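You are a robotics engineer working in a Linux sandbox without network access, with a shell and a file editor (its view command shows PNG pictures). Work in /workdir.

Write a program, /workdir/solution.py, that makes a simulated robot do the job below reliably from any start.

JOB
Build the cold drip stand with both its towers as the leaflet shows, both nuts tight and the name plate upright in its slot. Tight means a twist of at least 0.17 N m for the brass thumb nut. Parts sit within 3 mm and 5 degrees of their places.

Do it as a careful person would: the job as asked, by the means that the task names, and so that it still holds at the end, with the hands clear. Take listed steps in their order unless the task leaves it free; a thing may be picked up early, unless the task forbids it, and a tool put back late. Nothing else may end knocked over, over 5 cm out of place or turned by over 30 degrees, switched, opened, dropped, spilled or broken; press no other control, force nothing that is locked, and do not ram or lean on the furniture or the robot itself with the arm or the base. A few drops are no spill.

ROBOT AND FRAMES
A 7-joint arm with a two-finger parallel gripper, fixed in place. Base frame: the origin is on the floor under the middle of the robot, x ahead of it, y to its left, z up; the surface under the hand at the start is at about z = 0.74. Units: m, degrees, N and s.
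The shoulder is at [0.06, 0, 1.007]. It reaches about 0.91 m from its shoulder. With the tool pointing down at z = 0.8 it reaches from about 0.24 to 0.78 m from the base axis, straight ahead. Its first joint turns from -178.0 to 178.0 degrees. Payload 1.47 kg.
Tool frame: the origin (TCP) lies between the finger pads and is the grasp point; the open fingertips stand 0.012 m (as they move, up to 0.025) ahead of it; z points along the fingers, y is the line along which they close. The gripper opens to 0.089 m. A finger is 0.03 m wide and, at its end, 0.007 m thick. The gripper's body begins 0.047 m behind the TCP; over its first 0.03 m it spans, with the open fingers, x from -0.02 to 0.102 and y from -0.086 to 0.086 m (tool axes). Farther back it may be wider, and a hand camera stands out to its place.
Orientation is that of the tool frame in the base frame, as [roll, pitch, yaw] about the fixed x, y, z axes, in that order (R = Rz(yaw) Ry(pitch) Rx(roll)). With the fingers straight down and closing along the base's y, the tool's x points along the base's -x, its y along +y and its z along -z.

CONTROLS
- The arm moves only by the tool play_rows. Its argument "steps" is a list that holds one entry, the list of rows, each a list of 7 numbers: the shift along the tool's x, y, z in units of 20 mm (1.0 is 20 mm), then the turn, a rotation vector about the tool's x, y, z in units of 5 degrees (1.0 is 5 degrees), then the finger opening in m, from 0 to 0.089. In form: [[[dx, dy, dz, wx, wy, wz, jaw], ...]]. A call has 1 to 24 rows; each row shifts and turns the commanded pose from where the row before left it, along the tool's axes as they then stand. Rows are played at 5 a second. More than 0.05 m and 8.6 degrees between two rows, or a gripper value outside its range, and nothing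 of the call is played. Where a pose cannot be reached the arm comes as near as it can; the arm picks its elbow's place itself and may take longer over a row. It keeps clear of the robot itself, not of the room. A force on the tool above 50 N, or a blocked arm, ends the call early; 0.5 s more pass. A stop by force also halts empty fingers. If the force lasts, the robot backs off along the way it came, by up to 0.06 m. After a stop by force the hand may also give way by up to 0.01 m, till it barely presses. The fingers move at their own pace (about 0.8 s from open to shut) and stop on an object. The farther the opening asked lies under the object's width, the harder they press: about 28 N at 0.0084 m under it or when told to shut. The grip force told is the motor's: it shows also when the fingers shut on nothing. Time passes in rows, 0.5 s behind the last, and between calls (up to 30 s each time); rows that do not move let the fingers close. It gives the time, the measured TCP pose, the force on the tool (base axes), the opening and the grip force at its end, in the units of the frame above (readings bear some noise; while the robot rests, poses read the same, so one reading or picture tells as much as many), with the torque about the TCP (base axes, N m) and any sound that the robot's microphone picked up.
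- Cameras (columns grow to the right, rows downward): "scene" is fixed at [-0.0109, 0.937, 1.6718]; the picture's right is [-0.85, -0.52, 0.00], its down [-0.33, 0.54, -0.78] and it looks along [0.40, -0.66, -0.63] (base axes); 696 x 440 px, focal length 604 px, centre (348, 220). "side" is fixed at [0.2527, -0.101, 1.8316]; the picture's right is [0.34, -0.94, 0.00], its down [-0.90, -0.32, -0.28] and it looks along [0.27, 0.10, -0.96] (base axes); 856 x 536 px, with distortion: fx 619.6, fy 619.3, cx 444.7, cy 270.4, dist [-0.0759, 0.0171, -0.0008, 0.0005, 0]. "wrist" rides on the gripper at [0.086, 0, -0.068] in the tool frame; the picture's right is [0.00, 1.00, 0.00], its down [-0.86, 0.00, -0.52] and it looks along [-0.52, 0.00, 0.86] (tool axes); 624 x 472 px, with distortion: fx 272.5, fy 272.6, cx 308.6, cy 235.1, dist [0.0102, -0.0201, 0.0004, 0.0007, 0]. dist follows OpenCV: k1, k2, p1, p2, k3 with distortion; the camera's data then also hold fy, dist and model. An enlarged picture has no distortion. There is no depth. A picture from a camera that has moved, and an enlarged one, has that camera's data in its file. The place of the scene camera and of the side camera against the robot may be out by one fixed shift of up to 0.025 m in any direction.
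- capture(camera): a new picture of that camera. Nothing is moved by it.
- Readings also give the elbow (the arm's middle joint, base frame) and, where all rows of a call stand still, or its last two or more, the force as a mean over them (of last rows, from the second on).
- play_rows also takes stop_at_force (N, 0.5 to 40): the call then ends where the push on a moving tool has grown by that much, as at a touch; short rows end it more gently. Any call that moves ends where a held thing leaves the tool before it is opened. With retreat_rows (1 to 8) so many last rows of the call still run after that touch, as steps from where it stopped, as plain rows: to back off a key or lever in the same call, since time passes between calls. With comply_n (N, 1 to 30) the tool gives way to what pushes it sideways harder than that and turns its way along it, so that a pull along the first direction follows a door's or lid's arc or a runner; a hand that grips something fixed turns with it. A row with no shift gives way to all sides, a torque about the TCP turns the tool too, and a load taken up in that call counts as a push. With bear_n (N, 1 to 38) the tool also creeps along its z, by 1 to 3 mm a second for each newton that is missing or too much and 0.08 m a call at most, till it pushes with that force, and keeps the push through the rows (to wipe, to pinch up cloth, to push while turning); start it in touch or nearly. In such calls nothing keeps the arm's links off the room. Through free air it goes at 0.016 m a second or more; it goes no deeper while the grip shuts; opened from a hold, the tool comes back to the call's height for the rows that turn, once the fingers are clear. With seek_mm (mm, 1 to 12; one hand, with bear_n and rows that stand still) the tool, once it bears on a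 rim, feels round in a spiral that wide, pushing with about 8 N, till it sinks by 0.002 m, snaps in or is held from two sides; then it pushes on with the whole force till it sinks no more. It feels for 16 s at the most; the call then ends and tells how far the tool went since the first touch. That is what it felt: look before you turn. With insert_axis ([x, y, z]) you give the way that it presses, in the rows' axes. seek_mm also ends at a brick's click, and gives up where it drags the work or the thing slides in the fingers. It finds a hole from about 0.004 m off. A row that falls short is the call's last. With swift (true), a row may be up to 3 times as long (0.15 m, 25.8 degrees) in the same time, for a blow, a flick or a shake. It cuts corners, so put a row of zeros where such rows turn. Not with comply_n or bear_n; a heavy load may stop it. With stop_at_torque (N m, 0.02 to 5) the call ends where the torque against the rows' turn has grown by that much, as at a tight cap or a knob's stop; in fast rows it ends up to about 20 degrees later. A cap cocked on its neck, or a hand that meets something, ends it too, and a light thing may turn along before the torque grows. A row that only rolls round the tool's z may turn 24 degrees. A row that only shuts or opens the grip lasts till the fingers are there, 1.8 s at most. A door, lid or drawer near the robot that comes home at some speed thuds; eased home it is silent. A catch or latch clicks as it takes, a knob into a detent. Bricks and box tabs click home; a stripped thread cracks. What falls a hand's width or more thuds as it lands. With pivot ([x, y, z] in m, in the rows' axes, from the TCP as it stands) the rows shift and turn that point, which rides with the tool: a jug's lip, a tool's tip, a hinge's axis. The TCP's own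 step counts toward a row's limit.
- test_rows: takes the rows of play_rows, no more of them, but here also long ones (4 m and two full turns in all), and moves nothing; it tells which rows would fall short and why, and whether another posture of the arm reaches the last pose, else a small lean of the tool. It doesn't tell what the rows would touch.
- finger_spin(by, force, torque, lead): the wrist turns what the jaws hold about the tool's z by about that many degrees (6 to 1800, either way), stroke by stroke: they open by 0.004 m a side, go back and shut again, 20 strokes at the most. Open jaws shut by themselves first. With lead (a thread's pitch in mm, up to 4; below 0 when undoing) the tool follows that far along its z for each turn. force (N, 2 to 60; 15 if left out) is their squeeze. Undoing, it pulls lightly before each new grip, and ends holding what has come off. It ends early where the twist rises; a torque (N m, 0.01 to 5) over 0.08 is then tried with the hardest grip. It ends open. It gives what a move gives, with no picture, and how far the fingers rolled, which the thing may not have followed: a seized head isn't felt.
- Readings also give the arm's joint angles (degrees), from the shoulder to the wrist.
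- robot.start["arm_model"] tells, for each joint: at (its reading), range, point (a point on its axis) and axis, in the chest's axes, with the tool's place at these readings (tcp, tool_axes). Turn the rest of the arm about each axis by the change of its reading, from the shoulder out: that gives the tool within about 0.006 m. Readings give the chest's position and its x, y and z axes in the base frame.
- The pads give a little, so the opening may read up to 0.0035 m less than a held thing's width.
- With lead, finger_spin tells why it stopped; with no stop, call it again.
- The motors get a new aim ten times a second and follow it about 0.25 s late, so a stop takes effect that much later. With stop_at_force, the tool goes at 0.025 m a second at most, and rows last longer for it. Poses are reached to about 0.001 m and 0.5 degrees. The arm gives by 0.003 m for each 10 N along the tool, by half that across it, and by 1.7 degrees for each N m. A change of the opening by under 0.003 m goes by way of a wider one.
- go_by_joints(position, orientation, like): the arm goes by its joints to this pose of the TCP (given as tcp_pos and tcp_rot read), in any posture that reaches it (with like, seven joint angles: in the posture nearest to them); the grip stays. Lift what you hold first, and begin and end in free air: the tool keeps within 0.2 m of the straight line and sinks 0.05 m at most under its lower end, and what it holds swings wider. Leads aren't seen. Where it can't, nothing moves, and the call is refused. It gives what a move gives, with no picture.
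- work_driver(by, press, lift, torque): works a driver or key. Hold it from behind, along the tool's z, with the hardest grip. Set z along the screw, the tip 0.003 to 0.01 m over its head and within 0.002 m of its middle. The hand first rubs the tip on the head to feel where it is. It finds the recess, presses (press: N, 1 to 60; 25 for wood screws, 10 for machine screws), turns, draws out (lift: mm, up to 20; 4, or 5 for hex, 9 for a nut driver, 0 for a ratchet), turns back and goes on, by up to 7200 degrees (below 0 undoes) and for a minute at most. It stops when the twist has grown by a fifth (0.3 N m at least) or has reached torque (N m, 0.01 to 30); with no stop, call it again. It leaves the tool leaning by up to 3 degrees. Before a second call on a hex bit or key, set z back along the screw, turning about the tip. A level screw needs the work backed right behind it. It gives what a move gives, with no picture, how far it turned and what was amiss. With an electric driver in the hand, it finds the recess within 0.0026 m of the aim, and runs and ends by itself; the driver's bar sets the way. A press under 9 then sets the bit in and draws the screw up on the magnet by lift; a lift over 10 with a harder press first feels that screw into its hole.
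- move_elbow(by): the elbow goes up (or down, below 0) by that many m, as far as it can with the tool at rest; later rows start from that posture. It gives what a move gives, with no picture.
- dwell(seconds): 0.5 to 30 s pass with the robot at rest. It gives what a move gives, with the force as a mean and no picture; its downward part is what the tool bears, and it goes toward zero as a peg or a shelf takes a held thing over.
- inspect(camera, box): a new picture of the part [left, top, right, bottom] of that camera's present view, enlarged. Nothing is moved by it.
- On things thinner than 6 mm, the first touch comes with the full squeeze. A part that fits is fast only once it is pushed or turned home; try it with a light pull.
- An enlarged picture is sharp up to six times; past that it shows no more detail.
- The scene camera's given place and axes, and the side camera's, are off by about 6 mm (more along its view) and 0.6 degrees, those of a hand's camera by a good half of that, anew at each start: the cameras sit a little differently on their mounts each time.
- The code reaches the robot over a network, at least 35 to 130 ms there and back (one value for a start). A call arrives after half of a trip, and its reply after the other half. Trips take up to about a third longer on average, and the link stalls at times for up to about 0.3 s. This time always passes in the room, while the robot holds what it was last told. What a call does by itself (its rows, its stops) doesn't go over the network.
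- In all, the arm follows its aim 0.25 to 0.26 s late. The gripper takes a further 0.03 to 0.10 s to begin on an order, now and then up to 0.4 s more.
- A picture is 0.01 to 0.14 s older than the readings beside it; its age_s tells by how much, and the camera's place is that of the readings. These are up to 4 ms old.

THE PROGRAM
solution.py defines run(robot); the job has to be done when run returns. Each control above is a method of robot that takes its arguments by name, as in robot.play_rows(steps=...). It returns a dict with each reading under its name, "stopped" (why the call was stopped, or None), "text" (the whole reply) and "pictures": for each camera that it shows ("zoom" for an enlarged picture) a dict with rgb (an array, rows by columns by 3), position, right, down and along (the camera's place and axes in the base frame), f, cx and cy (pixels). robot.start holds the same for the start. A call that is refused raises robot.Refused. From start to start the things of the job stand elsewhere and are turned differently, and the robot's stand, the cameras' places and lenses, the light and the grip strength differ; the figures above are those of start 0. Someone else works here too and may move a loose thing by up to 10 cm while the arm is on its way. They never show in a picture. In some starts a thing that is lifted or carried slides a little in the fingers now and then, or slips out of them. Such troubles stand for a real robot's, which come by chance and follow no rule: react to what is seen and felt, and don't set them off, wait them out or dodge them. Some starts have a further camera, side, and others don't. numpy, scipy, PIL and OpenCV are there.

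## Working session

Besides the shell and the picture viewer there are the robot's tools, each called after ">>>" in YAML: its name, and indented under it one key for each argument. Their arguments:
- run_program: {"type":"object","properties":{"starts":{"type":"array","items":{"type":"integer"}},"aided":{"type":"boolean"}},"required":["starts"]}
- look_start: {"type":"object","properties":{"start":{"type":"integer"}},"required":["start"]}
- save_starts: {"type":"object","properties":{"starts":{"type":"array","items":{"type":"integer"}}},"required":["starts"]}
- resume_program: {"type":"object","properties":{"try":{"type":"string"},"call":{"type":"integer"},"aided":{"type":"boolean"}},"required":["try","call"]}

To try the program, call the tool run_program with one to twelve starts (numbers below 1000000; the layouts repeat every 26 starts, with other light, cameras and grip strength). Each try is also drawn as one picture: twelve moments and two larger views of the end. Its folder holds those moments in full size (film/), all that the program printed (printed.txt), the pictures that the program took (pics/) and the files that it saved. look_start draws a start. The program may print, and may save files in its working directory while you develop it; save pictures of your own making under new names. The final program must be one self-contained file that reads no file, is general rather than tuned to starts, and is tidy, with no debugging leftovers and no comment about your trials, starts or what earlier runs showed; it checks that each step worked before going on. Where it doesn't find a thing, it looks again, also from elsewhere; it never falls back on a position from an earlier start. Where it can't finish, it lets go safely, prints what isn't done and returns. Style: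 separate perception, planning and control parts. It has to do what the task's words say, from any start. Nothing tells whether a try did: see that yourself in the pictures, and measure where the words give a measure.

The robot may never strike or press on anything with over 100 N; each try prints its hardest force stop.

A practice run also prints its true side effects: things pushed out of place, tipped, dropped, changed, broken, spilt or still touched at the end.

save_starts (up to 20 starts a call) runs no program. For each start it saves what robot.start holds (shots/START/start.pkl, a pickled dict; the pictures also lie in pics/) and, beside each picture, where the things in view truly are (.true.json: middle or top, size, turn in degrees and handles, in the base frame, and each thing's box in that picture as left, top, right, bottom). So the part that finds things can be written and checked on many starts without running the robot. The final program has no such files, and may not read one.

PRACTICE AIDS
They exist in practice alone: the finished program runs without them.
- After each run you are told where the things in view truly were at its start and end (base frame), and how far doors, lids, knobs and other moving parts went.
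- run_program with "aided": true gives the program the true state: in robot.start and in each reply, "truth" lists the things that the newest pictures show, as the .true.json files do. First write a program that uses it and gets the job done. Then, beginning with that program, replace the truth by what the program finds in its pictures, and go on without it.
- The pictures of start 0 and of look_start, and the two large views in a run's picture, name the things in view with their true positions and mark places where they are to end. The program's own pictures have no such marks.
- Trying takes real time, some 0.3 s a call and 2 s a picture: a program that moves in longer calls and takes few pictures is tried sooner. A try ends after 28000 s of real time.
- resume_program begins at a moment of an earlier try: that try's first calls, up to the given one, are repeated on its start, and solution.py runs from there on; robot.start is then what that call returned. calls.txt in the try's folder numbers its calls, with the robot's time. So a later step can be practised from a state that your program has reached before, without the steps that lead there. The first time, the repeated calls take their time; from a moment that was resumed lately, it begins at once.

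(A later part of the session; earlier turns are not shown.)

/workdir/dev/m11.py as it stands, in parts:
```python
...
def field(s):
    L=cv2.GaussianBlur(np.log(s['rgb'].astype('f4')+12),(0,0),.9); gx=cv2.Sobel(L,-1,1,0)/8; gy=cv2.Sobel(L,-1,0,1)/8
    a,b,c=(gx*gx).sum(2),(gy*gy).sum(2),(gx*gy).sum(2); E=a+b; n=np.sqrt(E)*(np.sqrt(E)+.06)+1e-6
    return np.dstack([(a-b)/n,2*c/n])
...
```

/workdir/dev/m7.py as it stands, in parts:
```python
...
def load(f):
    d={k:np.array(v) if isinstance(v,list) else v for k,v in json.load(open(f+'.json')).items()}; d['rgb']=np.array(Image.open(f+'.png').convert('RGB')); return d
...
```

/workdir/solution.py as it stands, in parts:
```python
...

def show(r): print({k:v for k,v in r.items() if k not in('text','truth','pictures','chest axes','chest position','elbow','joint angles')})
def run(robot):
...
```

View /workdir/pics/a.png

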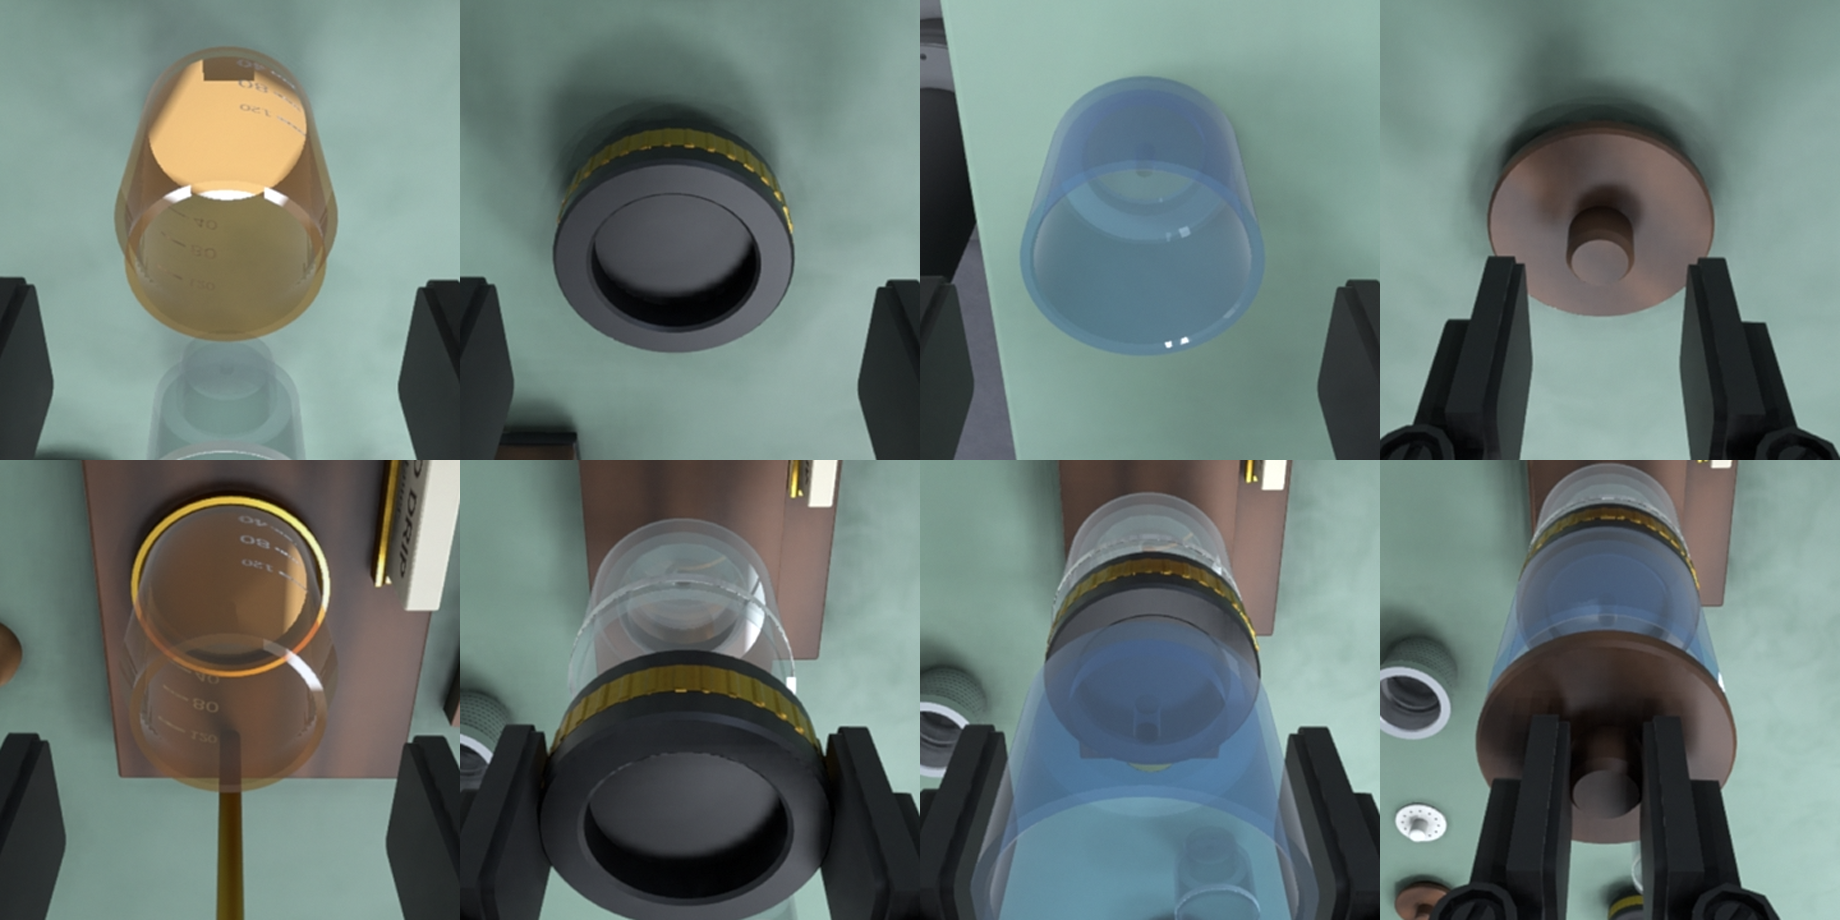

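```bash
mkdir -p /workdir/src && cd /workdir
cat > src/a_data.py <<'E'
"""Builds the cold drip stand in the order of its leaflet.

The hand camera surveys the table and is calibrated on the stand's base. Each part is then looked
at closely, picked from above, checked in the hand, lowered by touch and checked in its place.
Parts that can't be picked from above are first set down on a free spot.

Units are m, degrees, N and s. Poses are 4 x 4 matrices in the robot's base frame.
"""
from dataclasses import dataclass, field

import cv2
import numpy as np
from scipy import fft, ndimage
from scipy.optimize import least_squares
from scipy.spatial.transform import Rotation

# ======================================================================================
# Geometry
# ======================================================================================


def frame(position=(0, 0, 0), yaw=0.0, pitch=0.0, roll=0.0):
    pose = np.eye(4)
    pose[:3, :3] = Rotation.from_euler("xyz", [roll, pitch, yaw], degrees=True).as_matrix()
    pose[:3, 3] = position
    return pose


def shifted(pose, shift):
    pose = pose.copy()
    pose[:3, 3] += shift
    return pose


def raised(pose, height):
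    return shifted(pose, (0, 0, height))


def carried(pose, points):
    return np.asarray(points) @ pose[:3, :3].T + pose[:3, 3]


def yaw_of(pose):
    return np.degrees(np.arctan2(-pose[0, 1], pose[1, 1]))


def tilt_of(pose):
    return np.degrees(np.arccos(min(1.0, abs(pose[2, 2]))))


def wrapped(angle):
    return (angle + 180) % 360 - 180


def apart(a, b):
    """Level distance between two poses."""
    return np.linalg.norm(a[:2, 3] - b[:2, 3])


def spaced(low, high, step):
    return np.linspace(low, high, int(np.ceil(abs(high - low) / step - 1e-9)) + 1)


def lattice(*axes):
    return np.stack(np.meshgrid(*axes, indexing="ij"), -1).reshape(-1, len(axes))


def ring_points(radius, z, count=24, x=0.0):
    angles = np.linspace(0, 2 * np.pi, count, endpoint=False)
    return np.stack([x + radius * np.cos(angles), radius * np.sin(angles), np.full(count, z)], 1)


# An outline is an array of edge samples, each [point, tangent, facing]. A sample shows only to a
# camera on the side that it faces.
UP = np.array([0.0, 0.0, 1.0])


def circle(radius, z, x=0.0, on_wall=False):
    count = int(np.clip(radius * 2400, 16, 64))
    outward = ring_points(1.0, 0.0, count)
    facing = outward if on_wall else np.tile(UP, (count, 1))
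    return np.stack([ring_points(radius, z, count, x), np.cross(UP, outward), facing], 1)


def rectangle(half_length, front, back, z, step):
    corners = np.array([[-half_length, front, z], [half_length, front, z],
                        [half_length, back, z], [-half_length, back, z]])
    samples = []
    for start, end in zip(corners, np.roll(corners, -1, 0)):
        length = np.linalg.norm(end - start)
        for share in np.linspace(0, 1, max(8, int(length / step)))[1:-1]:
            samples.append([start + share * (end - start), (end - start) / length, UP])
    return np.array(samples)


def outline(*pieces):
    return np.concatenate(pieces)


# ======================================================================================
# The kit
# ======================================================================================

TABLE_Z = 0.74
TOWER_X, ROD_X, SLOT_Y = 0.043, 0.108, -0.055
TOWERS, RODS = ((-TOWER_X, 0), (TOWER_X, 0)), ((-ROD_X, 0), (ROD_X, 0))
BASE_TOP, ROD_TOP = 0.024, 0.147
LEAFLET_HALF_WIDTH, LEAFLET_TOP, LEAFLET_DEPTH = 0.21, (0.14, 0.27), 0.21


@dataclass(frozen=True, eq=False)
class Kind:
    """A kind of part. Its frame lies in the middle of its foot, with x along it if it is long."""
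    name: str
    size: tuple         # length, breadth, height
    top: np.ndarray     # the level edges that are searched for, all at one height
    more: np.ndarray    # further edges that help to fit its pose
    colours: tuple      # (points, red, blue, light): log ratios against the table's colour
    width: float = 0    # between the finger pads
    bite: float = 0     # how far the fingertips reach under its top
    deep_bite: float = 0  # the same where it is only moved on the table
    seats: tuple = ()   # x, y in the stand's frame: x along the stand, y toward its back
    entry: float = 0    # height over the table of what it has to go into or onto
    seat: float = 0     # height of its foot over the table when it sits

    @property
    def height(self):
        return self.size[2]

    @property
    def is_round(self):
        return self.size[0] == self.size[1]

    @property
    def edges(self):
        return outline(self.top, self.more)


def band(inner, outer, z):
    return np.concatenate([ring_points(r, z, 16) for r in np.linspace(inner, outer, 3)])


def strips(half_length, ys, z):
    return lattice(np.linspace(-half_length, half_length, 16), ys, [z])


BASE = Kind(
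    "base", (0.260, 0.139, BASE_TOP),
    outline(*[circle(r, 0.032, x) for r in (0.030, 0.032) for x in (-TOWER_X, TOWER_X)]),
    outline(rectangle(0.130, -0.0695, 0.0453, BASE_TOP, 0.004),
            rectangle(0.039, -0.064, -0.046, 0.0335, 0.004)),
    ((strips(0.12, (-0.039, 0.039), BASE_TOP), 0, 0, 0),))
PLATE = Kind(
    "name plate", (0.072, 0.010, 0.031),
    rectangle(0.036, -0.005, 0.005, 0.031, 0.002), np.zeros((0, 3, 3)),
    ((strips(0.03, (-0.002, 0, 0.002), 0.031), 0, 0, 0),),
    width=0.010, bite=0.016, deep_bite=0.025, seats=((0, SLOT_Y),), entry=0.034, seat=BASE_TOP)
CARAFE = Kind(
    "carafe", (0.056, 0.056, 0.075),
    circle(0.023, 0.075), outline(circle(0.0205, 0.075), circle(0.0275, 0.0005)),
    ((band(0.003, 0.015, 0.075), 0, 0, 0), (band(0.020, 0.022, 0.075), 0, 0, 0)),
    width=0.056, bite=0.034, deep_bite=0.048, seats=TOWERS, entry=0.032, seat=BASE_TOP)
COLUMN = Kind(
    "column", (0.028, 0.028, 0.096),
    outline(circle(0.0137, 0.096), circle(0.005, 0.096)), circle(0.0138, 0.0005, on_wall=True),
    ((band(0.008, 0.012, 0.096), 0, 0, 0), (band(0.001, 0.003, 0.096), 0, 0, 0)),
    width=0.027, bite=0.022, deep_bite=0.034, seats=RODS, entry=ROD_TOP, seat=BASE_TOP)
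SHELF = Kind(
    "shelf", (0.260, 0.058, 0.012),
    outline(*[circle(0.0206, 0.012, x) for x in (-TOWER_X, TOWER_X)],
            *[circle(0.0048, 0.012, x) for x in (-ROD_X, ROD_X)],
            rectangle(0.130, -0.029, 0.029, 0.012, 0.005)), np.zeros((0, 3, 3)),
    ((strips(0.12, (-0.025, 0.025), 0.012), 0, 0, 0),),
    width=0.058, bite=0.009, deep_bite=0.009, seats=((0, 0),), entry=ROD_TOP, seat=0.120)
NUT = Kind(
    "thumb nut", (0.024, 0.024, 0.016),
    outline(circle(0.0112, 0.016), circle(0.003, 0.016)), np.zeros((0, 3, 3)),
    ((band(0.005, 0.009, 0.016), 0, 0, 0),),
    width=0.024, bite=0.012, deep_bite=0.013, seats=RODS, entry=ROD_TOP, seat=0.132)
GLASS = Kind(
    "brew glass", (0.056, 0.056, 0.068),
    circle(0.0282, 0.068), outline(circle(0.0282, 0.0645), circle(0.028, 0.020, on_wall=True)),
    ((band(0.003, 0.020, 0.068), 0, 0, 0),),
    width=0.056, bite=0.026, deep_bite=0.040, seats=TOWERS, entry=0.132, seat=0.112)
BASKET = Kind(
    "filter basket", (0.056, 0.056, 0.044),
    outline(circle(0.028, 0.044), circle(0.0223, 0.044)), circle(0.028, 0.036, on_wall=True),
    ((band(0.024, 0.0265, 0.044), 0, 0, 0), (band(0.003, 0.018, 0.044), 0, 0, 0)),
    width=0.056, bite=0.0075, deep_bite=0.024, seats=TOWERS, entry=0.180, seat=0.144)
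DISC = Kind(
    "spreader disc", (0.041, 0.041, 0.017),
    circle(0.0204, 0.003), circle(0.006, 0.017),
    ((band(0.009, 0.018, 0.003), 0, 0, 0),),
    width=0.013, bite=0.007, deep_bite=0.012, seats=TOWERS, entry=0.188, seat=0.168)
VALVE = Kind(
    "drip valve", (0.056, 0.056, 0.029),
    outline(circle(0.0275, 0.029), circle(0.0198, 0.029)), circle(0.0282, 0.0155, on_wall=True),
    ((band(0.022, 0.026, 0.029), 0, 0, 0), (band(0.003, 0.016, 0.029), 0, 0, 0)),
    width=0.056, bite=0.016, deep_bite=0.024, seats=TOWERS, entry=0.188, seat=0.1805)
TANK = Kind(
    "water tank", (0.056, 0.056, 0.058),
    circle(0.028, 0.058), outline(circle(0.0252, 0.057), circle(0.028, 0.009, on_wall=True)),
    ((band(0.003, 0.026, 0.058), 0, 0, 0),),
    width=0.056, bite=0.026, deep_bite=0.040, seats=TOWERS, entry=0.2095, seat=0.202)
LID = Kind(
    "tank lid", (0.056, 0.056, 0.024),
    circle(0.0275, 0.012), outline(circle(0.0065, 0.024), circle(0.0279, 0.007, on_wall=True)),
    ((band(0.012, 0.025, 0.012), 0, 0, 0), (band(0.001, 0.005, 0.024), 0, 0, 0)),
    width=0.016, bite=0.009, deep_bite=0.010, seats=TOWERS, entry=0.260, seat=0.253)
LEAFLET_ORDER = (PLATE, CARAFE, COLUMN, SHELF, NUT, GLASS, BASKET, DISC, VALVE, TANK, LID)


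@dataclass(eq=False)
class Part:
    kind: Kind
    pose: np.ndarray


@dataclass
class Scene:
    """What is known of the table. The frames of table, stand and leaflet have y away from the robot."""
    table: np.ndarray
    table_size: tuple
    stand: np.ndarray = None
    leaflet: np.ndarray = None
    loose: list = field(default_factory=list)
    built: list = field(default_factory=list)   # (kind, seat) of what sits on the stand

    def seat_pose(self, kind, seat):
        return self.stand @ frame((*seat, kind.seat))

    def on_table(self, points, margin=0.0):
        local = carried(np.linalg.inv(self.table), points)[..., :2]
        return (np.abs(local) <= np.array(self.table_size) / 2 - margin).all(-1)


# ======================================================================================
# The robot
# ======================================================================================

SHOULDER = np.array([0.06, 0.0, 1.007])
UPPER_ARM, FOREARM = 0.2977, 0.3512
WRIST_BACK, WRIST_ASIDE = 0.247, 0.076
WIDEST = 0.089
PAD_HALF_WIDTH = 0.015
CAMERA_AT = np.array([0.086, 0.0, -0.0685])
CAMERA_AXES = np.array([[0, 1, 0], [-0.8558, 0, -0.5173], [-0.5173, 0, 0.8558]]).T


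def tool_pose(position, yaw, lean=0.0):
    """Fingers down, the camera on the side of the yaw, and the fingers swung that way by the lean."""
    return frame(position, yaw, -lean, 180)


def fingertip(opening):
    """How far the fingertips stand ahead of the TCP."""
    return np.sqrt(0.055 ** 2 - (opening / 2 - 0.009) ** 2) - 0.030


def finger_boxes(opening):
    """One finger, as boxes [low corner, high corner] in the tool frame. The other is its mirror."""
    tip, y = fingertip(opening), opening / 2
    return np.array([
        [[-0.015, y, tip - 0.045], [0.015, y + 0.007, tip]],
        [[-0.010, y, tip - 0.048], [0.010, y + 0.014, tip - 0.008]],
        [[-0.015, y, tip - 0.060], [0.015, y + 0.029, tip - 0.036]],
        [[-0.012, y, -0.095], [0.012, y + 0.048, -0.030 - 0.35 * opening]]])


PALM_BOXES = np.array([
    [[-0.024, -0.052, -0.080], [0.030, 0.052, -0.047]],
    [[-0.040, -0.052, -0.170], [0.040, 0.052, -0.075]],
    [[-0.058, -0.019, -0.138], [-0.030, 0.019, -0.090]],
    [[0.030, -0.020, -0.110], [0.115, 0.020, -0.058]]])


def box_corners(box):
    return lattice(*box.T)
E
cat > src/b_perception.py <<'E'


# ======================================================================================
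# Perception
# ======================================================================================

MAP_STEP = 0.00125
FAINT_EDGE = 0.02       # a slope of the log colour, per pixel, that counts as half an edge


def log_colours(rgb):
    return np.log(rgb.astype(np.float32) + 12)


def greenness(colours):
    return colours[..., 1] - (colours[..., 0] + colours[..., 2]) / 2


def sample(image, pixels):
    flat = pixels.reshape(-1, 2).astype(np.float32)
    grid = np.resize(flat, (len(flat) // 1024 + 1, 1024, 2))
    values = cv2.remap(image, grid, None, cv2.INTER_LINEAR, borderMode=cv2.BORDER_CONSTANT)
    return values.reshape(-1, *image.shape[2:])[:len(flat)].reshape(pixels.shape[:-1] + image.shape[2:])


def edge_field(colours):
    """Per pixel a vector at twice the angle of the colour's slope, 0 to 1 long with its strength."""
    dx, dy = cv2.Sobel(colours, -1, 1, 0, scale=1 / 8), cv2.Sobel(colours, -1, 0, 1, scale=1 / 8)
    xx, yy, xy = (np.einsum("ijk,ijk->ij", a, b) for a, b in ((dx, dx), (dy, dy), (dx, dy)))
    return np.dstack([xx - yy, 2 * xy]) / (xx + yy + FAINT_EDGE ** 2)[..., None]


@dataclass
class Mount:
    """How the hand camera differs from its data: shift, turn (radians) and focal length (share)."""
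    error: np.ndarray = field(default_factory=lambda: np.zeros(7))


class View:
    """An undistorted picture of the hand camera."""

    def __init__(self, picture, tool, opening, mount):
        self.tool, self.mount = tool, mount
        self.axes = np.stack([picture["right"], picture["down"], picture["along"]], 1)
        self.focal, self.centre = picture["f"], np.array([picture["cx"], picture["cy"]]) - 0.5
        self.colours = cv2.GaussianBlur(log_colours(picture["rgb"]), (0, 0), 0.7)
        self.edges = edge_field(self.colours)
        self.free = np.ones(self.colours.shape[:2], np.float32)
        self.free[:3] = self.free[-3:] = self.free[:, :3] = self.free[:, -3:] = 0
        for box in finger_boxes(opening):
            for side in (1, -1):
                corners = self.project(carried(tool, box_corners(box) * (1, side, 1)))
                cv2.fillConvexPoly(self.free, cv2.convexHull(corners.round().astype(np.int32)), 0)
        green = (greenness(self.colours) > 0.07) & (self.free > 0)
        self.table_colour = np.median(self.colours[green if green.any() else ~green], 0)

    def camera(self):
        error = self.mount.error
        position = self.tool[:3, 3] + self.axes @ (CAMERA_AT @ CAMERA_AXES + error[:3])
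        return position, self.axes @ Rotation.from_rotvec(error[3:6]).as_matrix(), self.focal * (1 + error[6])

    def project(self, points):
        position, axes, focal = self.camera()
        local = (points - position) @ axes
        return local[..., :2] / np.maximum(local[..., 2:], 1e-3) * focal + self.centre

    def trace(self, edges, pose, shifts=0.0):
        """Pixels, normals in the picture, and visibility of an outline at a pose."""
        points = carried(pose, edges[:, 0]) + shifts
        tangents, facing = edges[:, 1] @ pose[:3, :3].T, edges[:, 2] @ pose[:3, :3].T
        pixels = self.project(points)
        along = self.project(points + 1e-4 * tangents) - pixels
        normals = along[..., ::-1] * (1, -1) / (np.linalg.norm(along, axis=-1, keepdims=True) + 1e-9)
        faced = ((self.camera()[0] - points) * facing).sum(-1) > 0.01
        return pixels, normals, faced & (sample(self.free, pixels) > 0.99)

    def hide_leaflet(self, leaflet):
        position, axes, focal = self.camera()
        rows, columns = self.free.shape
        pixels = lattice(np.arange(rows), np.arange(columns))[:, ::-1]
        rays = np.c_[(pixels - self.centre) / focal, np.ones(len(pixels))] @ axes.T @ leaflet[:3, :3]
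        origin = carried(np.linalg.inv(leaflet), position)
        for slope in (np.array([0, *LEAFLET_TOP]), np.array([0, LEAFLET_DEPTH, 0])):
            normal, length = np.cross((1, 0, 0), slope), np.linalg.norm(slope)
            distance = -(origin @ normal) / (rays @ normal + 1e-12)
            hits = origin + distance[:, None] * rays
            covered = ((distance > 0) & (np.abs(hits[:, 0]) < LEAFLET_HALF_WIDTH + 0.006)
                       & (np.abs(hits @ slope / length - length / 2) < length / 2 + 0.006))
            self.free[covered.reshape(rows, columns)] = 0


def find_table(picture):
    """The table's frame and size, from the green area in a fixed camera's picture."""
    points = lattice(spaced(-0.5, 1.4, 0.005), spaced(-1.25, 1.25, 0.005), [TABLE_Z])
    local = (points - picture["position"]) @ np.stack([picture["right"], picture["down"], picture["along"]], 1)
    pixels = local[:, :2] / np.maximum(local[:, 2:], 1e-3) * picture["f"] + (picture["cx"], picture["cy"])
    green = greenness(sample(log_colours(picture["rgb"]), pixels)).reshape(381, -1) > 0.075
    labels, _ = ndimage.label(ndimage.binary_opening(green, np.ones((3, 3))))
    largest = labels.ravel() == 1 + np.bincount(labels.ravel(), minlength=2)[1:].argmax()
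    centre, size, yaw = cv2.minAreaRect(points[largest, :2].astype(np.float32))
    yaw += 90 * (size[0] < size[1])
    return facing_robot(frame((*centre, TABLE_Z), yaw)), (max(size), min(size))


def facing_robot(pose):
    """The pose, turned by half a turn if its y points toward the robot."""
    return pose if pose[:2, 1] @ (pose[:2, 3] - SHOULDER[:2]) > 0 else pose @ frame(yaw=180)


class TableMap:
    """The views of an area of the table, redrawn from straight above at any height."""

    def __init__(self, views, origin, size):
        self.views, self.origin = views, origin
        self.xs, self.ys = (np.arange(-extent / 2, extent / 2, MAP_STEP) for extent in size)

    def layers(self, height):
        points = carried(self.origin, lattice(self.xs, self.ys, [height])).astype(np.float32)
        for view in self.views:
            pixels = view.project(points).astype(np.float32).reshape(len(self.xs), -1, 2)
            colours, free = (cv2.remap(image, pixels, None, cv2.INTER_LINEAR) for image in (view.colours, view.free))
            yield view, colours, cv2.erode(free, np.ones((3, 3))) > 0.99

    def edges(self, height):
        total, count = 0, 0.5
        for _, colours, free in self.layers(height):
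            total, count = total + edge_field(colours) * free[..., None], count + free
        return (-total[..., 0] + 1j * total[..., 1]) / count

    def matches(self, image, points, weights_at, yaws, count):
        """The best poses for weighted points on the image."""
        shape = [fft.next_fast_len(n + int(np.abs(points).max() / MAP_STEP) + 8) for n in image.shape]
        image = ndimage.gaussian_filter(image.astype(np.complex64), 0.6)
        spectrum = fft.fft2(image, shape)
        best, best_yaw = np.full(image.shape, -np.inf), np.zeros(image.shape)
        for yaw in yaws:
            cells = np.round(carried(frame(yaw=yaw), points)[:, :2] / MAP_STEP).astype(int)
            kernel = np.zeros(shape, np.complex64)
            np.add.at(kernel, tuple(cells.T), weights_at(yaw))
            score = fft.ifft2(spectrum * fft.fft2(kernel).conj()).real[:image.shape[0], :image.shape[1]]
            best_yaw[score > best] = yaw
            best = np.maximum(best, score)
        peaks = np.argwhere((best == ndimage.maximum_filter(best, 11)) & (best > 1e-3))
        peaks = peaks[np.argsort(-best[tuple(peaks.T)])[:count]]
        return [self.origin @ frame((self.xs[i], self.ys[j], 0), best_yaw[i, j]) for i, j in peaks]

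    def candidates(self, kind, count):
        points, tangents = kind.top[:, 0], kind.top[:, 1]
        doubled = -(tangents[:, 0] + 1j * tangents[:, 1]) ** 2 / len(points)
        step = np.degrees(2 * MAP_STEP / np.abs(points[:, 0]).mean())
        yaws = [0] if kind.is_round else np.arange(0, 180, step)
        return self.matches(self.edges(points[0, 2]), points,
                            lambda yaw: doubled * np.exp(2j * np.radians(yaw)), yaws, count)

    def leaflet(self):
        """The leaflet's frame, in the middle of its lower edge: paper behind it, none before or beside."""
        paper, seen = 1.0, False
        for view, colours, free in self.layers(0.0):
            white = colours[..., 0] - view.table_colour[0] > 0.25
            paper, seen = paper * (white | ~free), seen | free
        points = lattice(spaced(-0.24, 0.24, 0.004) + 0.002, spaced(-0.03, 0.03, 0.004), [0])
        inside = (np.abs(points[:, 0]) < LEAFLET_HALF_WIDTH) & (points[:, 1] > 0)
        found = self.matches(paper * seen, points, lambda _: 2.0 * inside - 1, spaced(-30, 30, 1.5), 1)
        return found[0] if found else None


def agreement(views, edges, pose, shifts=np.zeros((1, 3))):
    """How well the pictures show an outline at a pose, up to 1, for each shift of the pose."""
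    total, count = 0, 0
    for view in views:
        pixels, normals, shown = view.trace(edges, pose, shifts[:, None])
        vectors = sample(view.edges, pixels)
        x, y = normals[..., 0], normals[..., 1]
        total += ((vectors[..., 0] * (x * x - y * y) + vectors[..., 1] * 2 * x * y) * shown).sum(1)
        count += shown.sum(1)
    return total / np.maximum(count, 0.4 * len(edges))


def colour_of(views, points, pose):
    """Red, blue and light of the points against the table, as log ratios; None if they don't show."""
    found = []
    for view in views:
        pixels = view.project(carried(pose, points))
        shown = sample(view.free, pixels) > 0.99
        if shown.mean() > 0.3:
            found.append(sample(view.colours, pixels)[shown] - view.table_colour)
    if not found:
        return None
    red, green, blue = np.concatenate(found).T
    return np.median([red - green, blue - green, green], 1)


def refine(views, edges, arrange, spread, reaches):
    """Fits the values that arrange turns into a pose, so that the outline lies on edges in the views.

    The values start at zero, and spread tells how far they are expected to stray from it.
    """
    def nearest_edges(view, pose, reach):
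        pixels, normals, shown = view.trace(edges, pose)
        scale = view.focal / np.linalg.norm(pose[:3, 3] - view.camera()[0])
        offsets = spaced(-1, 1, 0.04) * max(2.0, reach * scale)
        line = pixels[:, None] + normals[:, None] * offsets[:, None]
        step = 0.6 * normals[:, None]
        slope = np.linalg.norm(sample(view.colours, line + step) - sample(view.colours, line - step), axis=2)
        strength = np.sqrt(slope) * (1 - 0.5 * (offsets / offsets[-1]) ** 2)
        peak = (slope >= np.roll(slope, 1, 1)) & (slope > np.roll(slope, -1, 1))
        peak[:, [0, -1]] = False
        pick = np.arange(len(edges)), (strength * peak).argmax(1)
        keep = shown & peak[pick] & (slope[pick] > FAINT_EDGE)
        return edges[keep, 0], line[pick][keep], normals[keep] / max(1.0, reach * scale / 4)

    values = np.zeros(len(spread))
    for reach in reaches:
        targets = [nearest_edges(view, arrange(values * spread), reach) for view in views]

        def misfit(trial):
            pose = arrange(trial * spread)
            errors = np.concatenate([((view.project(carried(pose, points)) - pixels) * normals).sum(1)
                                     for view, (points, pixels, normals) in zip(views, targets)])
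            return np.r_[np.arcsinh(2 * errors) / 2, trial]

        values = least_squares(misfit, values, x_scale="jac", max_nfev=12).x
    return arrange(values * spread)


def settle_on_table(views, kind, pose, search):
    """The best pose of an upright part within the search distance of a pose."""
    steps = spaced(-search, search, 0.0007)
    shifts = lattice(steps, steps, [0])
    pose = shifted(pose, shifts[agreement(views, kind.edges, pose, shifts).argmax()])
    return refine(views, kind.edges, lambda v: pose @ frame((v[0], v[1], 0), v[2] * (not kind.is_round)),
                  (0.003, 0.003, 3), (0.001, 0.0007) if kind.is_round else (0.003, 0.002, 0.001, 0.0007))


def calibrate(views, mount, stand):
    """Fits the camera's mount and the stand's pose together, and gives the latter."""
    before = mount.error.copy()

    def arrange(values):
        mount.error = before + values[3:]
        return stand @ frame((*values[:2], 0), values[2])

    spread = (0.01, 0.01, 3, 0.003, 0.003, 0.01, 0.006, 0.006, 0.006, 0.002)
    return refine(views, BASE.edges, arrange, spread, (0.008, 0.006, 0.004, 0.003, 0.002, 0.0015, 0.001, 0.001))
E
cat > dev/lib.py <<'E'
import glob,pickle,json,time,sys
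exec(''.join(open(f).read() for f in sorted(glob.glob('/workdir/src/[a-e]_*.py'))))
np.set_printoptions(suppress=True,precision=2,linewidth=190)
def mkview(s,mount):
    r=s['tcp_rot']; return View(s,frame(s['tcp_pos'],r[2],r[1],r[0]),s.get('width',.089),mount)
NAMES=dict(carafe=CARAFE,column=COLUMN,glass=GLASS,basket=BASKET,disc=DISC,valve=VALVE,tank=TANK,lid=LID)
def truth(st): return [(NAMES[t['name'].split()[-1]],frame((*t['centre'][:2],.74))) for t in json.load(open(f'/workdir/shots/{st%26}/pics/000_side.true.json'))['things']]
def start(st): return pickle.load(open(f'/workdir/shots/{st}/start.pkl','rb'))
def draw(view,rgb,items,scale=1):
    im=cv2.resize(rgb,None,fx=scale,fy=scale,interpolation=cv2.INTER_CUBIC) if scale!=1 else rgb.copy()
    for edges,pose,col in items:
        px,_,sh=view.trace(edges,pose)
        for u in px[sh]: cv2.circle(im,tuple(np.int32(((u+.5)*scale-.5)*16)),14,col,-1,cv2.LINE_AA,4)
    return im
def sheet(ims,cols,name='a',w=None):
    w=w or ims[0].shape[1]; h=int(w*ims[0].shape[0]/ims[0].shape[1]); ims=[cv2.resize(i,(w,h),interpolation=cv2.INTER_AREA) for i in ims]
    ims+=[ims[0]*0]*(-len(ims)%cols)
    cv2.imwrite(f'/workdir/pics/{name}.png',np.vstack([np.hstack(ims[i:i+cols]) for i in range(0,len(ims),cols)])[...,::-1])
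E
cat > dev/p1.py <<'E'
exec(open('/workdir/dev/lib.py').read())
out={}
for st in range(6):
    S=[s for s in pickle.load(open(f'runs/008_start{st}/shots.pkl','rb'))['shots'] if s['tag']=='zoom']
    t0=time.time(); table,size=find_table(start(st)['pictures']['scene']); m=Mount(); V=[mkview(s,m) for s in S]
    M=TableMap(V,table,size); L=M.leaflet(); t1=time.time()
    for v in V: v.hide_leaflet(L)
    t2=time.time(); C=M.candidates(BASE,3); t3=time.time()
    print(st,'table',table[:2,3],yaw_of(table).round(),np.round(size,2),'leaflet',L[:2,3]*1000,yaw_of(L).round(1),'t %.1f %.1f %.1f'%(t1-t0,t2-t1,t3-t2))
    for c in C: print('   ',c[:2,3]*1000,yaw_of(c).round(1),[agreement(V,BASE.edges,c@frame(yaw=y)) for y in(0,180)],colour_of(V,BASE.colours[0][0],c))
    stand=calibrate(V,m,facing_robot(C[0])); print('   stand',stand[:2,3]*1000,yaw_of(stand).round(2),m.error*[1000,1000,1000,57.3,57.3,57.3,100],agreement(V,BASE.edges,stand),'leaflet rel',(np.linalg.inv(stand)@L)[:2,3]*1000,'t %.1f'%(time.time()-t3))
    out[st]=(table,size,L,stand,m.error)
pickle.dump(out,open('dev/cal008.pkl','wb'))
E
python3 dev/p1.py
```

```text
0 table [0.56 0.03] -91.0 [1.26 0.72] leaflet [752.81   2.58] -89.0 t 4.2 0.4 4.0
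    [517.94  18.43] -90.5 [array([0.62]), array([0.53])] [ 0.36 -0.04 -0.6 ]
    [555.99  79.34] 26.1 [array([0.19]), array([0.24])] [ 0.31 -0.01 -0.39]
    [ 410.59 -244.37] 82.7 [array([0.22]), array([0.24])] [ 0.01  0.01 -0.01]
   stand [516.43  20.16] -89.92 [ 0.08  0.07 -9.77 -0.4  -0.08 -0.31 -0.14] [0.92] leaflet rel [ 17.9  236.35] t 1.5
1 table [0.59 0.06] -90.0 [1.23 0.7 ] leaflet [753.75 102.5 ] -91.5 t 3.4 0.4 3.3
    [521.25  72.5 ] 89.9 [array([0.66]), array([0.84])] [ 0.39 -0.03 -0.58]
    [482.5   48.75] -26.7 [array([0.33]), array([0.26])] [ 0.33 -0.01 -0.46]
    [493.75  -3.75] 49.9 [array([0.29]), array([0.31])] [ 0.32 -0.01 -0.5 ]
   stand [517.05  70.62] -90.01 [-1.03  0.64 -0.54 -0.5   0.19  0.39 -0.08] [0.92] leaflet rel [-31.9  236.69] t 1.9
2 table [0.47 0.44] -45.0 [1.29 0.72] leaflet [552.11 581.51] -40.5 t 4.1 0.5 3.5
    [391.24 415.34] -45.0 [array([0.85]), array([0.68])] [ 0.38 -0.04 -0.55]
    [423.95 340.21] 91.6 [array([0.29]), array([0.31])] [ 0.3 -0.  -0.4]
    [320.53 456.  ] -15.0 [array([0.33]), array([0.3])] [ 0.3  -0.01 -0.4 ]
   stand [386.45 415.77] -45.03 [-3.49  1.85  1.31 -0.05 -0.22  0.07  0.07] [0.93] leaflet rel [ -0.17 234.34] t 1.6
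3 table [0.55 0.33] -45.0 [1.28 0.72] leaflet [608.09 458.41] -48.0 t 3.7 0.5 3.9
    [493.19 309.91] -45.0 [array([0.91]), array([0.66])] [ 0.37 -0.04 -0.57]
    [488.77 374.44] 51.6 [array([0.28]), array([0.3])] [ 0.22 -0.02 -0.44]
    [422.48 341.73] -1.7 [array([0.29]), array([0.3])] [ 0.28 -0.02 -0.37]
   stand [494.26 308.8 ] -45.18 [ 2.73  0.14  0.68  0.07 -0.13  0.1  -0.07] [0.92] leaflet rel [-25.88 186.2 ] t 1.7
4 table [0.46 0.43] -45.0 [1.27 0.71] leaflet [523.65 564.14] -44.8 t 3.4 0.4 3.7
    [420.96 380.76] 135.1 [array([0.73]), array([0.89])] [ 0.39 -0.04 -0.57]
    [348.36 412.29] -1.5 [array([0.28]), array([0.29])] [ 0.31 -0.02 -0.42]
    [457.48 309.31] 98.5 [array([0.3]), array([0.33])] [ 0.32 -0.01 -0.47]
   stand [421.9  379.38] -44.99 [ 1.43 -1.19 -3.05 -0.26 -0.01 -0.01  0.  ] [0.93] leaflet rel [-58.66 202.61] t 1.7
5 table [0.58 0.38] -44.0 [1.26 0.71] leaflet [735.26 428.9 ] -44.3 t 3.6 0.4 3.4
    [531.2 346.8] 135.6 [array([0.69]), array([0.9])] [ 0.39 -0.04 -0.57]
    [571.89 273.94] 102.3 [array([0.3]), array([0.33])] [ 0.31 -0.01 -0.51]
    [597.56 341.44] 35.7 [array([0.23]), array([0.23])] [ 0.32 -0.01 -0.42]
   stand [529.4  343.14] -45.17 [ 2.57  2.36  3.28 -0.08 -0.08  0.12 -0.  ] [0.93] leaflet rel [ 84.3  206.46] t 1.8
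```

```bash
cd /workdir && python3 - <<'E'
s=open('src/b_perception.py').read()
s=s.replace("""            white = colours[..., 0] - view.table_colour[0] > 0.25
            paper, seen = paper * (white | ~free), seen | free
""","""            covered = greenness(colours) < 0.6 * greenness(view.table_colour)
            paper, seen = paper * (covered | ~free), seen | free
""")
open('src/b_perception.py','w').write(s)
E
python3 dev/p1.py | grep -v '^    \['; cat > dev/p2.py <<'E'
exec(open('/workdir/dev/lib.py').read())
cal=pickle.load(open('dev/cal008.pkl','rb')); ims=[]
for st in range(6):
    S=[s for s in pickle.load(open(f'runs/008_start{st}/shots.pkl','rb'))['shots'] if s['tag']=='zoom']
    table,size,L,stand,err=cal[st]; m=Mount(err); V=[mkview(s,m) for s in S]
    for i in (5,6):
        V[i].hide_leaflet(L); ims.append(draw(V[i],np.uint8(S[i]['rgb']*(.45+.55*V[i].free[...,None])),[(BASE.edges,stand,(255,0,0))]))
sheet(ims,4,w=470)
E
python3 dev/p2.py
```

```text
0 table [0.56 0.03] -91.0 [1.26 0.72] leaflet [704.01  -3.23] -90.5 t 4.0 0.5 3.9
   stand [516.43  20.16] -89.92 [ 0.08  0.07 -9.77 -0.4  -0.08 -0.31 -0.14] [0.92] leaflet rel [ 23.65 187.54] t 1.6
1 table [0.59 0.06] -90.0 [1.23 0.7 ] leaflet [707.5   63.75] -93.0 t 3.8 0.4 3.7
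   stand [517.05  70.62] -90.01 [-1.03  0.64 -0.54 -0.5   0.19  0.39 -0.08] [0.92] leaflet rel [  6.85 190.45] t 1.9
2 table [0.47 0.44] -45.0 [1.29 0.72] leaflet [529.13 544.39] -42.0 t 3.6 0.4 4.0
   stand [386.45 415.77] -45.03 [-3.49  1.85  1.31 -0.05 -0.22  0.07  0.07] [0.93] leaflet rel [  9.85 191.84] t 1.6
3 table [0.55 0.33] -45.0 [1.28 0.72] leaflet [613.4  446.03] -39.0 t 4.0 0.5 3.8
   stand [494.26 308.8 ] -45.18 [ 2.73  0.14  0.68  0.07 -0.13  0.1  -0.07] [0.92] leaflet rel [-13.36 181.24] t 1.5
4 table [0.46 0.43] -45.0 [1.27 0.71] leaflet [507.03 518.99] -44.8 t 3.5 0.4 3.6
   stand [421.9  379.38] -44.99 [ 1.43 -1.19 -3.05 -0.26 -0.01 -0.01  0.  ] [0.93] leaflet rel [-38.49 158.93] t 1.7
5 table [0.58 0.38] -44.0 [1.26 0.71] leaflet [732.55 433.28] -44.3 t 3.2 0.4 3.9
   stand [529.4  343.14] -45.17 [ 2.57  2.36  3.28 -0.08 -0.08  0.12 -0.  ] [0.93] leaflet rel [ 79.28 207.63] t 2.0
```

View /workdir/pics/a.png

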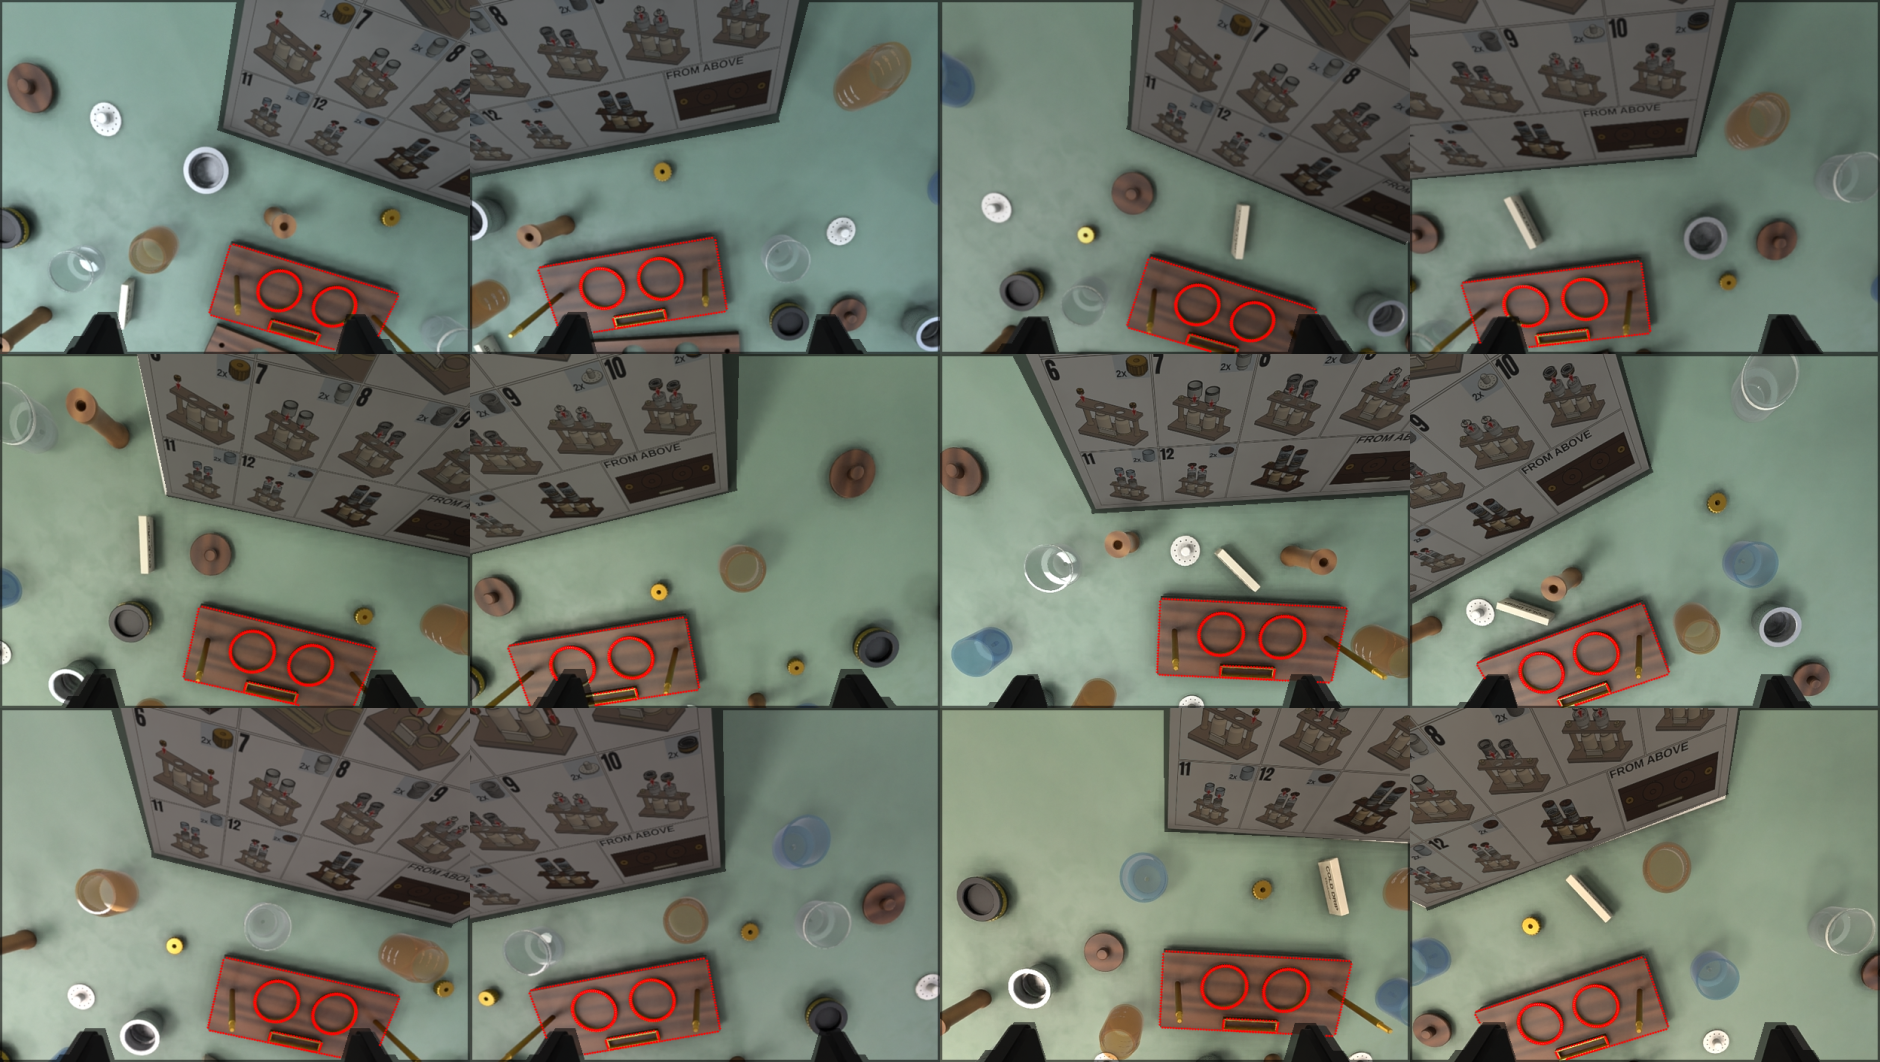

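```bash
cd /workdir && cat > dev/p3.py <<'E'
exec(open('/workdir/dev/lib.py').read())
cal=pickle.load(open('dev/cal008.pkl','rb')); R=[]
for st in range(6):
    S=[s for s in pickle.load(open(f'runs/008_start{st}/shots.pkl','rb'))['shots'] if s['tag']=='zoom']
    table,size,L,stand,err=cal[st]; m=Mount(err); V=[mkview(s,m) for s in S]
    for v in V: v.hide_leaflet(L)
    M=TableMap(V,table,size); T=truth(st); t0=time.time()
    for k in LEAFLET_ORDER:
        for rank,c in enumerate(M.candidates(k,14)):
            near=[(kk.name,apart(c,p)) for kk,p in T if apart(c,p)<.03]
            sh=lattice(*[spaced(-.0015,.0015,.00075)]*2,[0]); a=agreement(V,k.edges,c,sh); c=shifted(c,sh[a.argmax()])
            true=any(n==k.name and d<.004 for n,d in near) if k in NAMES.values() else rank<len(k.seats)
            R.append(dict(st=st,k=k.name,rank=rank,true=true,near=near,a=a.max(),top=agreement(V,k.top,c)[0],col=[colour_of(V,z[0],c) for z in k.colours],p=c[:2,3],err=min([apart(c,p) for kk,p in T if kk is k] or [0])))
    print(st,time.time()-t0)
pickle.dump(R,open('dev/cand.pkl','wb'))
for k in LEAFLET_ORDER:
    t=[r for r in R if r['k']==k.name and r['true']]; f=[r for r in R if r['k']==k.name and not r['true']]
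    print(k.name,len(t),'rank',max(r['rank'] for r in t),'a',np.sort([r['a'] for r in t])[[0,1,-1]],'top',np.sort([r['top'] for r in t])[[0,1,-1]],'false a',np.sort([r['a'] for r in f])[-3:],'err mm %.1f'%(max(r['err'] for r in t)*1000))
    for z in range(len(k.colours)):
        c=np.array([r['col'][z] for r in t]); print('     ',np.median(c,0),c.min(0),c.max(0))
E
python3 dev/p3.py
```

```text
0 23.183120489120483
1 16.12402629852295
2 23.202892541885376
3 24.04319405555725
4 21.568800449371338
5 20.671802282333374
name plate 6 rank 0 a [0.92 0.92 0.93] top [0.92 0.92 0.93] false a [0.91 0.93 0.94] err mm 0.0
      [ 0.36 -0.05 -0.89] [ 0.34 -0.06 -0.96] [ 0.38 -0.05 -0.76]
carafe 11 rank 2 a [0.63 0.64 0.73] top [0.63 0.64 0.81] false a [0.57 0.7  0.71] err mm 1.9
      [ 0.24 -0.15 -0.32] [ 0.19 -0.2  -0.4 ] [ 0.24 -0.12 -0.25]
      [ 0.3  -0.18 -0.37] [ 0.28 -0.22 -0.44] [ 0.32 -0.15 -0.35]
column 12 rank 1 a [0.89 0.9  0.93] top [0.85 0.88 0.92] false a [0.49 0.56 0.61] err mm 2.1
      [ 0.41 -0.17 -0.25] [ 0.36 -0.2  -0.37] [ 0.45 -0.12 -0.09]
      [ 0.57 -0.37 -1.57] [ 0.53 -0.41 -1.85] [ 0.63 -0.3  -1.12]
shelf 6 rank 0 a [0.86 0.88 0.93] top [0.86 0.88 0.93] false a [0.41 0.41 0.5 ] err mm 0.0
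      [ 0.39 -0.04 -0.38] [ 0.35 -0.07 -0.42] [ 0.4  -0.02 -0.23]
thumb nut 12 rank 1 a [0.87 0.87 0.92] top [0.87 0.87 0.92] false a [0.46 0.48 0.49] err mm 0.0
      [ 0.36 -0.77 -0.16] [ 0.15 -0.79 -0.26] [ 0.38 -0.45  0.36]
brew glass 12 rank 2 a [0.58 0.62 0.78] top [0.6  0.65 0.84] false a [0.67 0.75 0.79] err mm 2.9
      [ 0.04  0.04 -0.09] [ 0.02  0.03 -0.16] [0.05 0.05 0.02]
filter basket 12 rank 1 a [0.87 0.89 0.93] top [0.94 0.95 0.97] false a [0.67 0.69 0.73] err mm 2.1
      [0.13 0.12 0.2 ] [0.1  0.1  0.01] [0.15 0.16 0.49]
      [ 0.13  0.12 -0.79] [ 0.11  0.09 -0.94] [ 0.15  0.13 -0.59]
spreader disc 12 rank 1 a [0.8  0.87 0.95] top [0.88 0.96 0.99] false a [0.64 0.65 0.74] err mm 2.2
      [0.15 0.08 0.37] [0.1  0.07 0.26] [0.17 0.09 0.4 ]
drip valve 12 rank 4 a [0.84 0.85 0.89] top [0.88 0.88 0.92] false a [0.73 0.74 0.75] err mm 3.4
      [ 0.14  0.12 -0.73] [ 0.11  0.1  -0.79] [ 0.15  0.14 -0.44]
      [ 0.15  0.12 -0.97] [ 0.13  0.1  -1.06] [ 0.16  0.14 -0.52]
water tank 12 rank 2 a [0.69 0.72 0.78] top [0.72 0.75 0.87] false a [0.68 0.73 0.78] err mm 2.6
      [-0.07  0.16 -0.23] [-0.11  0.14 -0.3 ] [-0.04  0.18 -0.13]
tank lid 12 rank 1 a [0.83 0.83 0.91] top [0.87 0.88 0.93] false a [0.79 0.8  0.8 ] err mm 2.5
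      [ 0.38 -0.04 -0.64] [ 0.34 -0.06 -0.78] [ 0.42 -0.01 -0.42]
      [ 0.4  -0.03 -0.54] [ 0.36 -0.1  -0.73] [ 0.44 -0.   -0.3 ]
```

```bash
cd /workdir && python3 - <<'E'
exec(open('/workdir/dev/lib.py').read())
R=pickle.load(open('dev/cand.pkl','rb'))
for r in R:
    if r['k']=='carafe' and not r['true'] and r['a']>.5: print(r['st'],r['rank'],r['near'],r['a'].round(2),r['col'],r['p'])
    if r['k']=='name plate' and r['rank']<3: print(r['st'],r['rank'],r['a'].round(2),r['col'],r['p'])
E
```

```text
0 0 0.93 [array([ 0.34, -0.05, -0.8 ], dtype=float32)] [0.46 0.02]
0 1 0.89 [array([0.18, 0.01, 0.43], dtype=float32)] [0.42 0.28]
0 2 0.68 [array([ 0.06, -0.  , -0.92], dtype=float32)] [ 0.57 -0.07]
0 2 [('filter basket', np.float64(0.0024370827250865712))] 0.57 [array([ 0.16,  0.12, -0.66], dtype=float32), array([ 0.15,  0.12, -0.12], dtype=float32)] [ 0.37 -0.41]
1 0 0.92 [array([ 0.36, -0.06, -0.9 ], dtype=float32)] [0.46 0.07]
1 1 0.94 [array([ 0.19, -0.  ,  0.37], dtype=float32)] [0.63 0.09]
1 2 0.67 [array([ 0.03, -0.02, -0.32], dtype=float32)] [0.64 0.08]
2 0 0.93 [array([ 0.38, -0.05, -0.96], dtype=float32)] [0.35 0.38]
2 1 0.9 [array([0.16, 0.  , 0.31], dtype=float32)] [0.31 0.65]
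2 2 0.64 [array([ 0.07, -0.01, -0.59], dtype=float32)] [0.45 0.42]
3 0 0.93 [array([ 0.35, -0.05, -0.9 ], dtype=float32)] [0.46 0.27]
3 1 0.93 [array([ 0.18, -0.01,  0.36], dtype=float32)] [0.54 0.39]
3 2 0.61 [array([ 0.09, -0.03, -0.94], dtype=float32)] [0.49 0.39]
3 0 [('carafe', np.float64(0.004382701900385964))] 0.71 [array([ 0.23, -0.17, -0.37], dtype=float32), array([ 0.29, -0.21, -0.41], dtype=float32)] [0.26 0.38]
4 0 0.92 [array([ 0.35, -0.06, -0.76], dtype=float32)] [0.38 0.34]
4 1 0.84 [array([0.14, 0.02, 0.43], dtype=float32)] [0.26 0.35]
4 2 0.64 [array([ 0.06, -0.01, -0.6 ], dtype=float32)] [0.49 0.38]
4 2 [('drip valve', np.float64(0.007925769756848798))] 0.7 [array([ 0.15,  0.1 , -0.53], dtype=float32), array([ 0.14,  0.1 , -0.48], dtype=float32)] [-0.04  0.56]
5 0 0.93 [array([ 0.36, -0.05, -0.89], dtype=float32)] [0.49 0.3 ]
5 1 0.91 [array([0.18, 0.  , 0.4 ], dtype=float32)] [0.69 0.38]
5 2 0.61 [array([ 0.06, -0.01, -0.94], dtype=float32)] [0.52 0.42]
```

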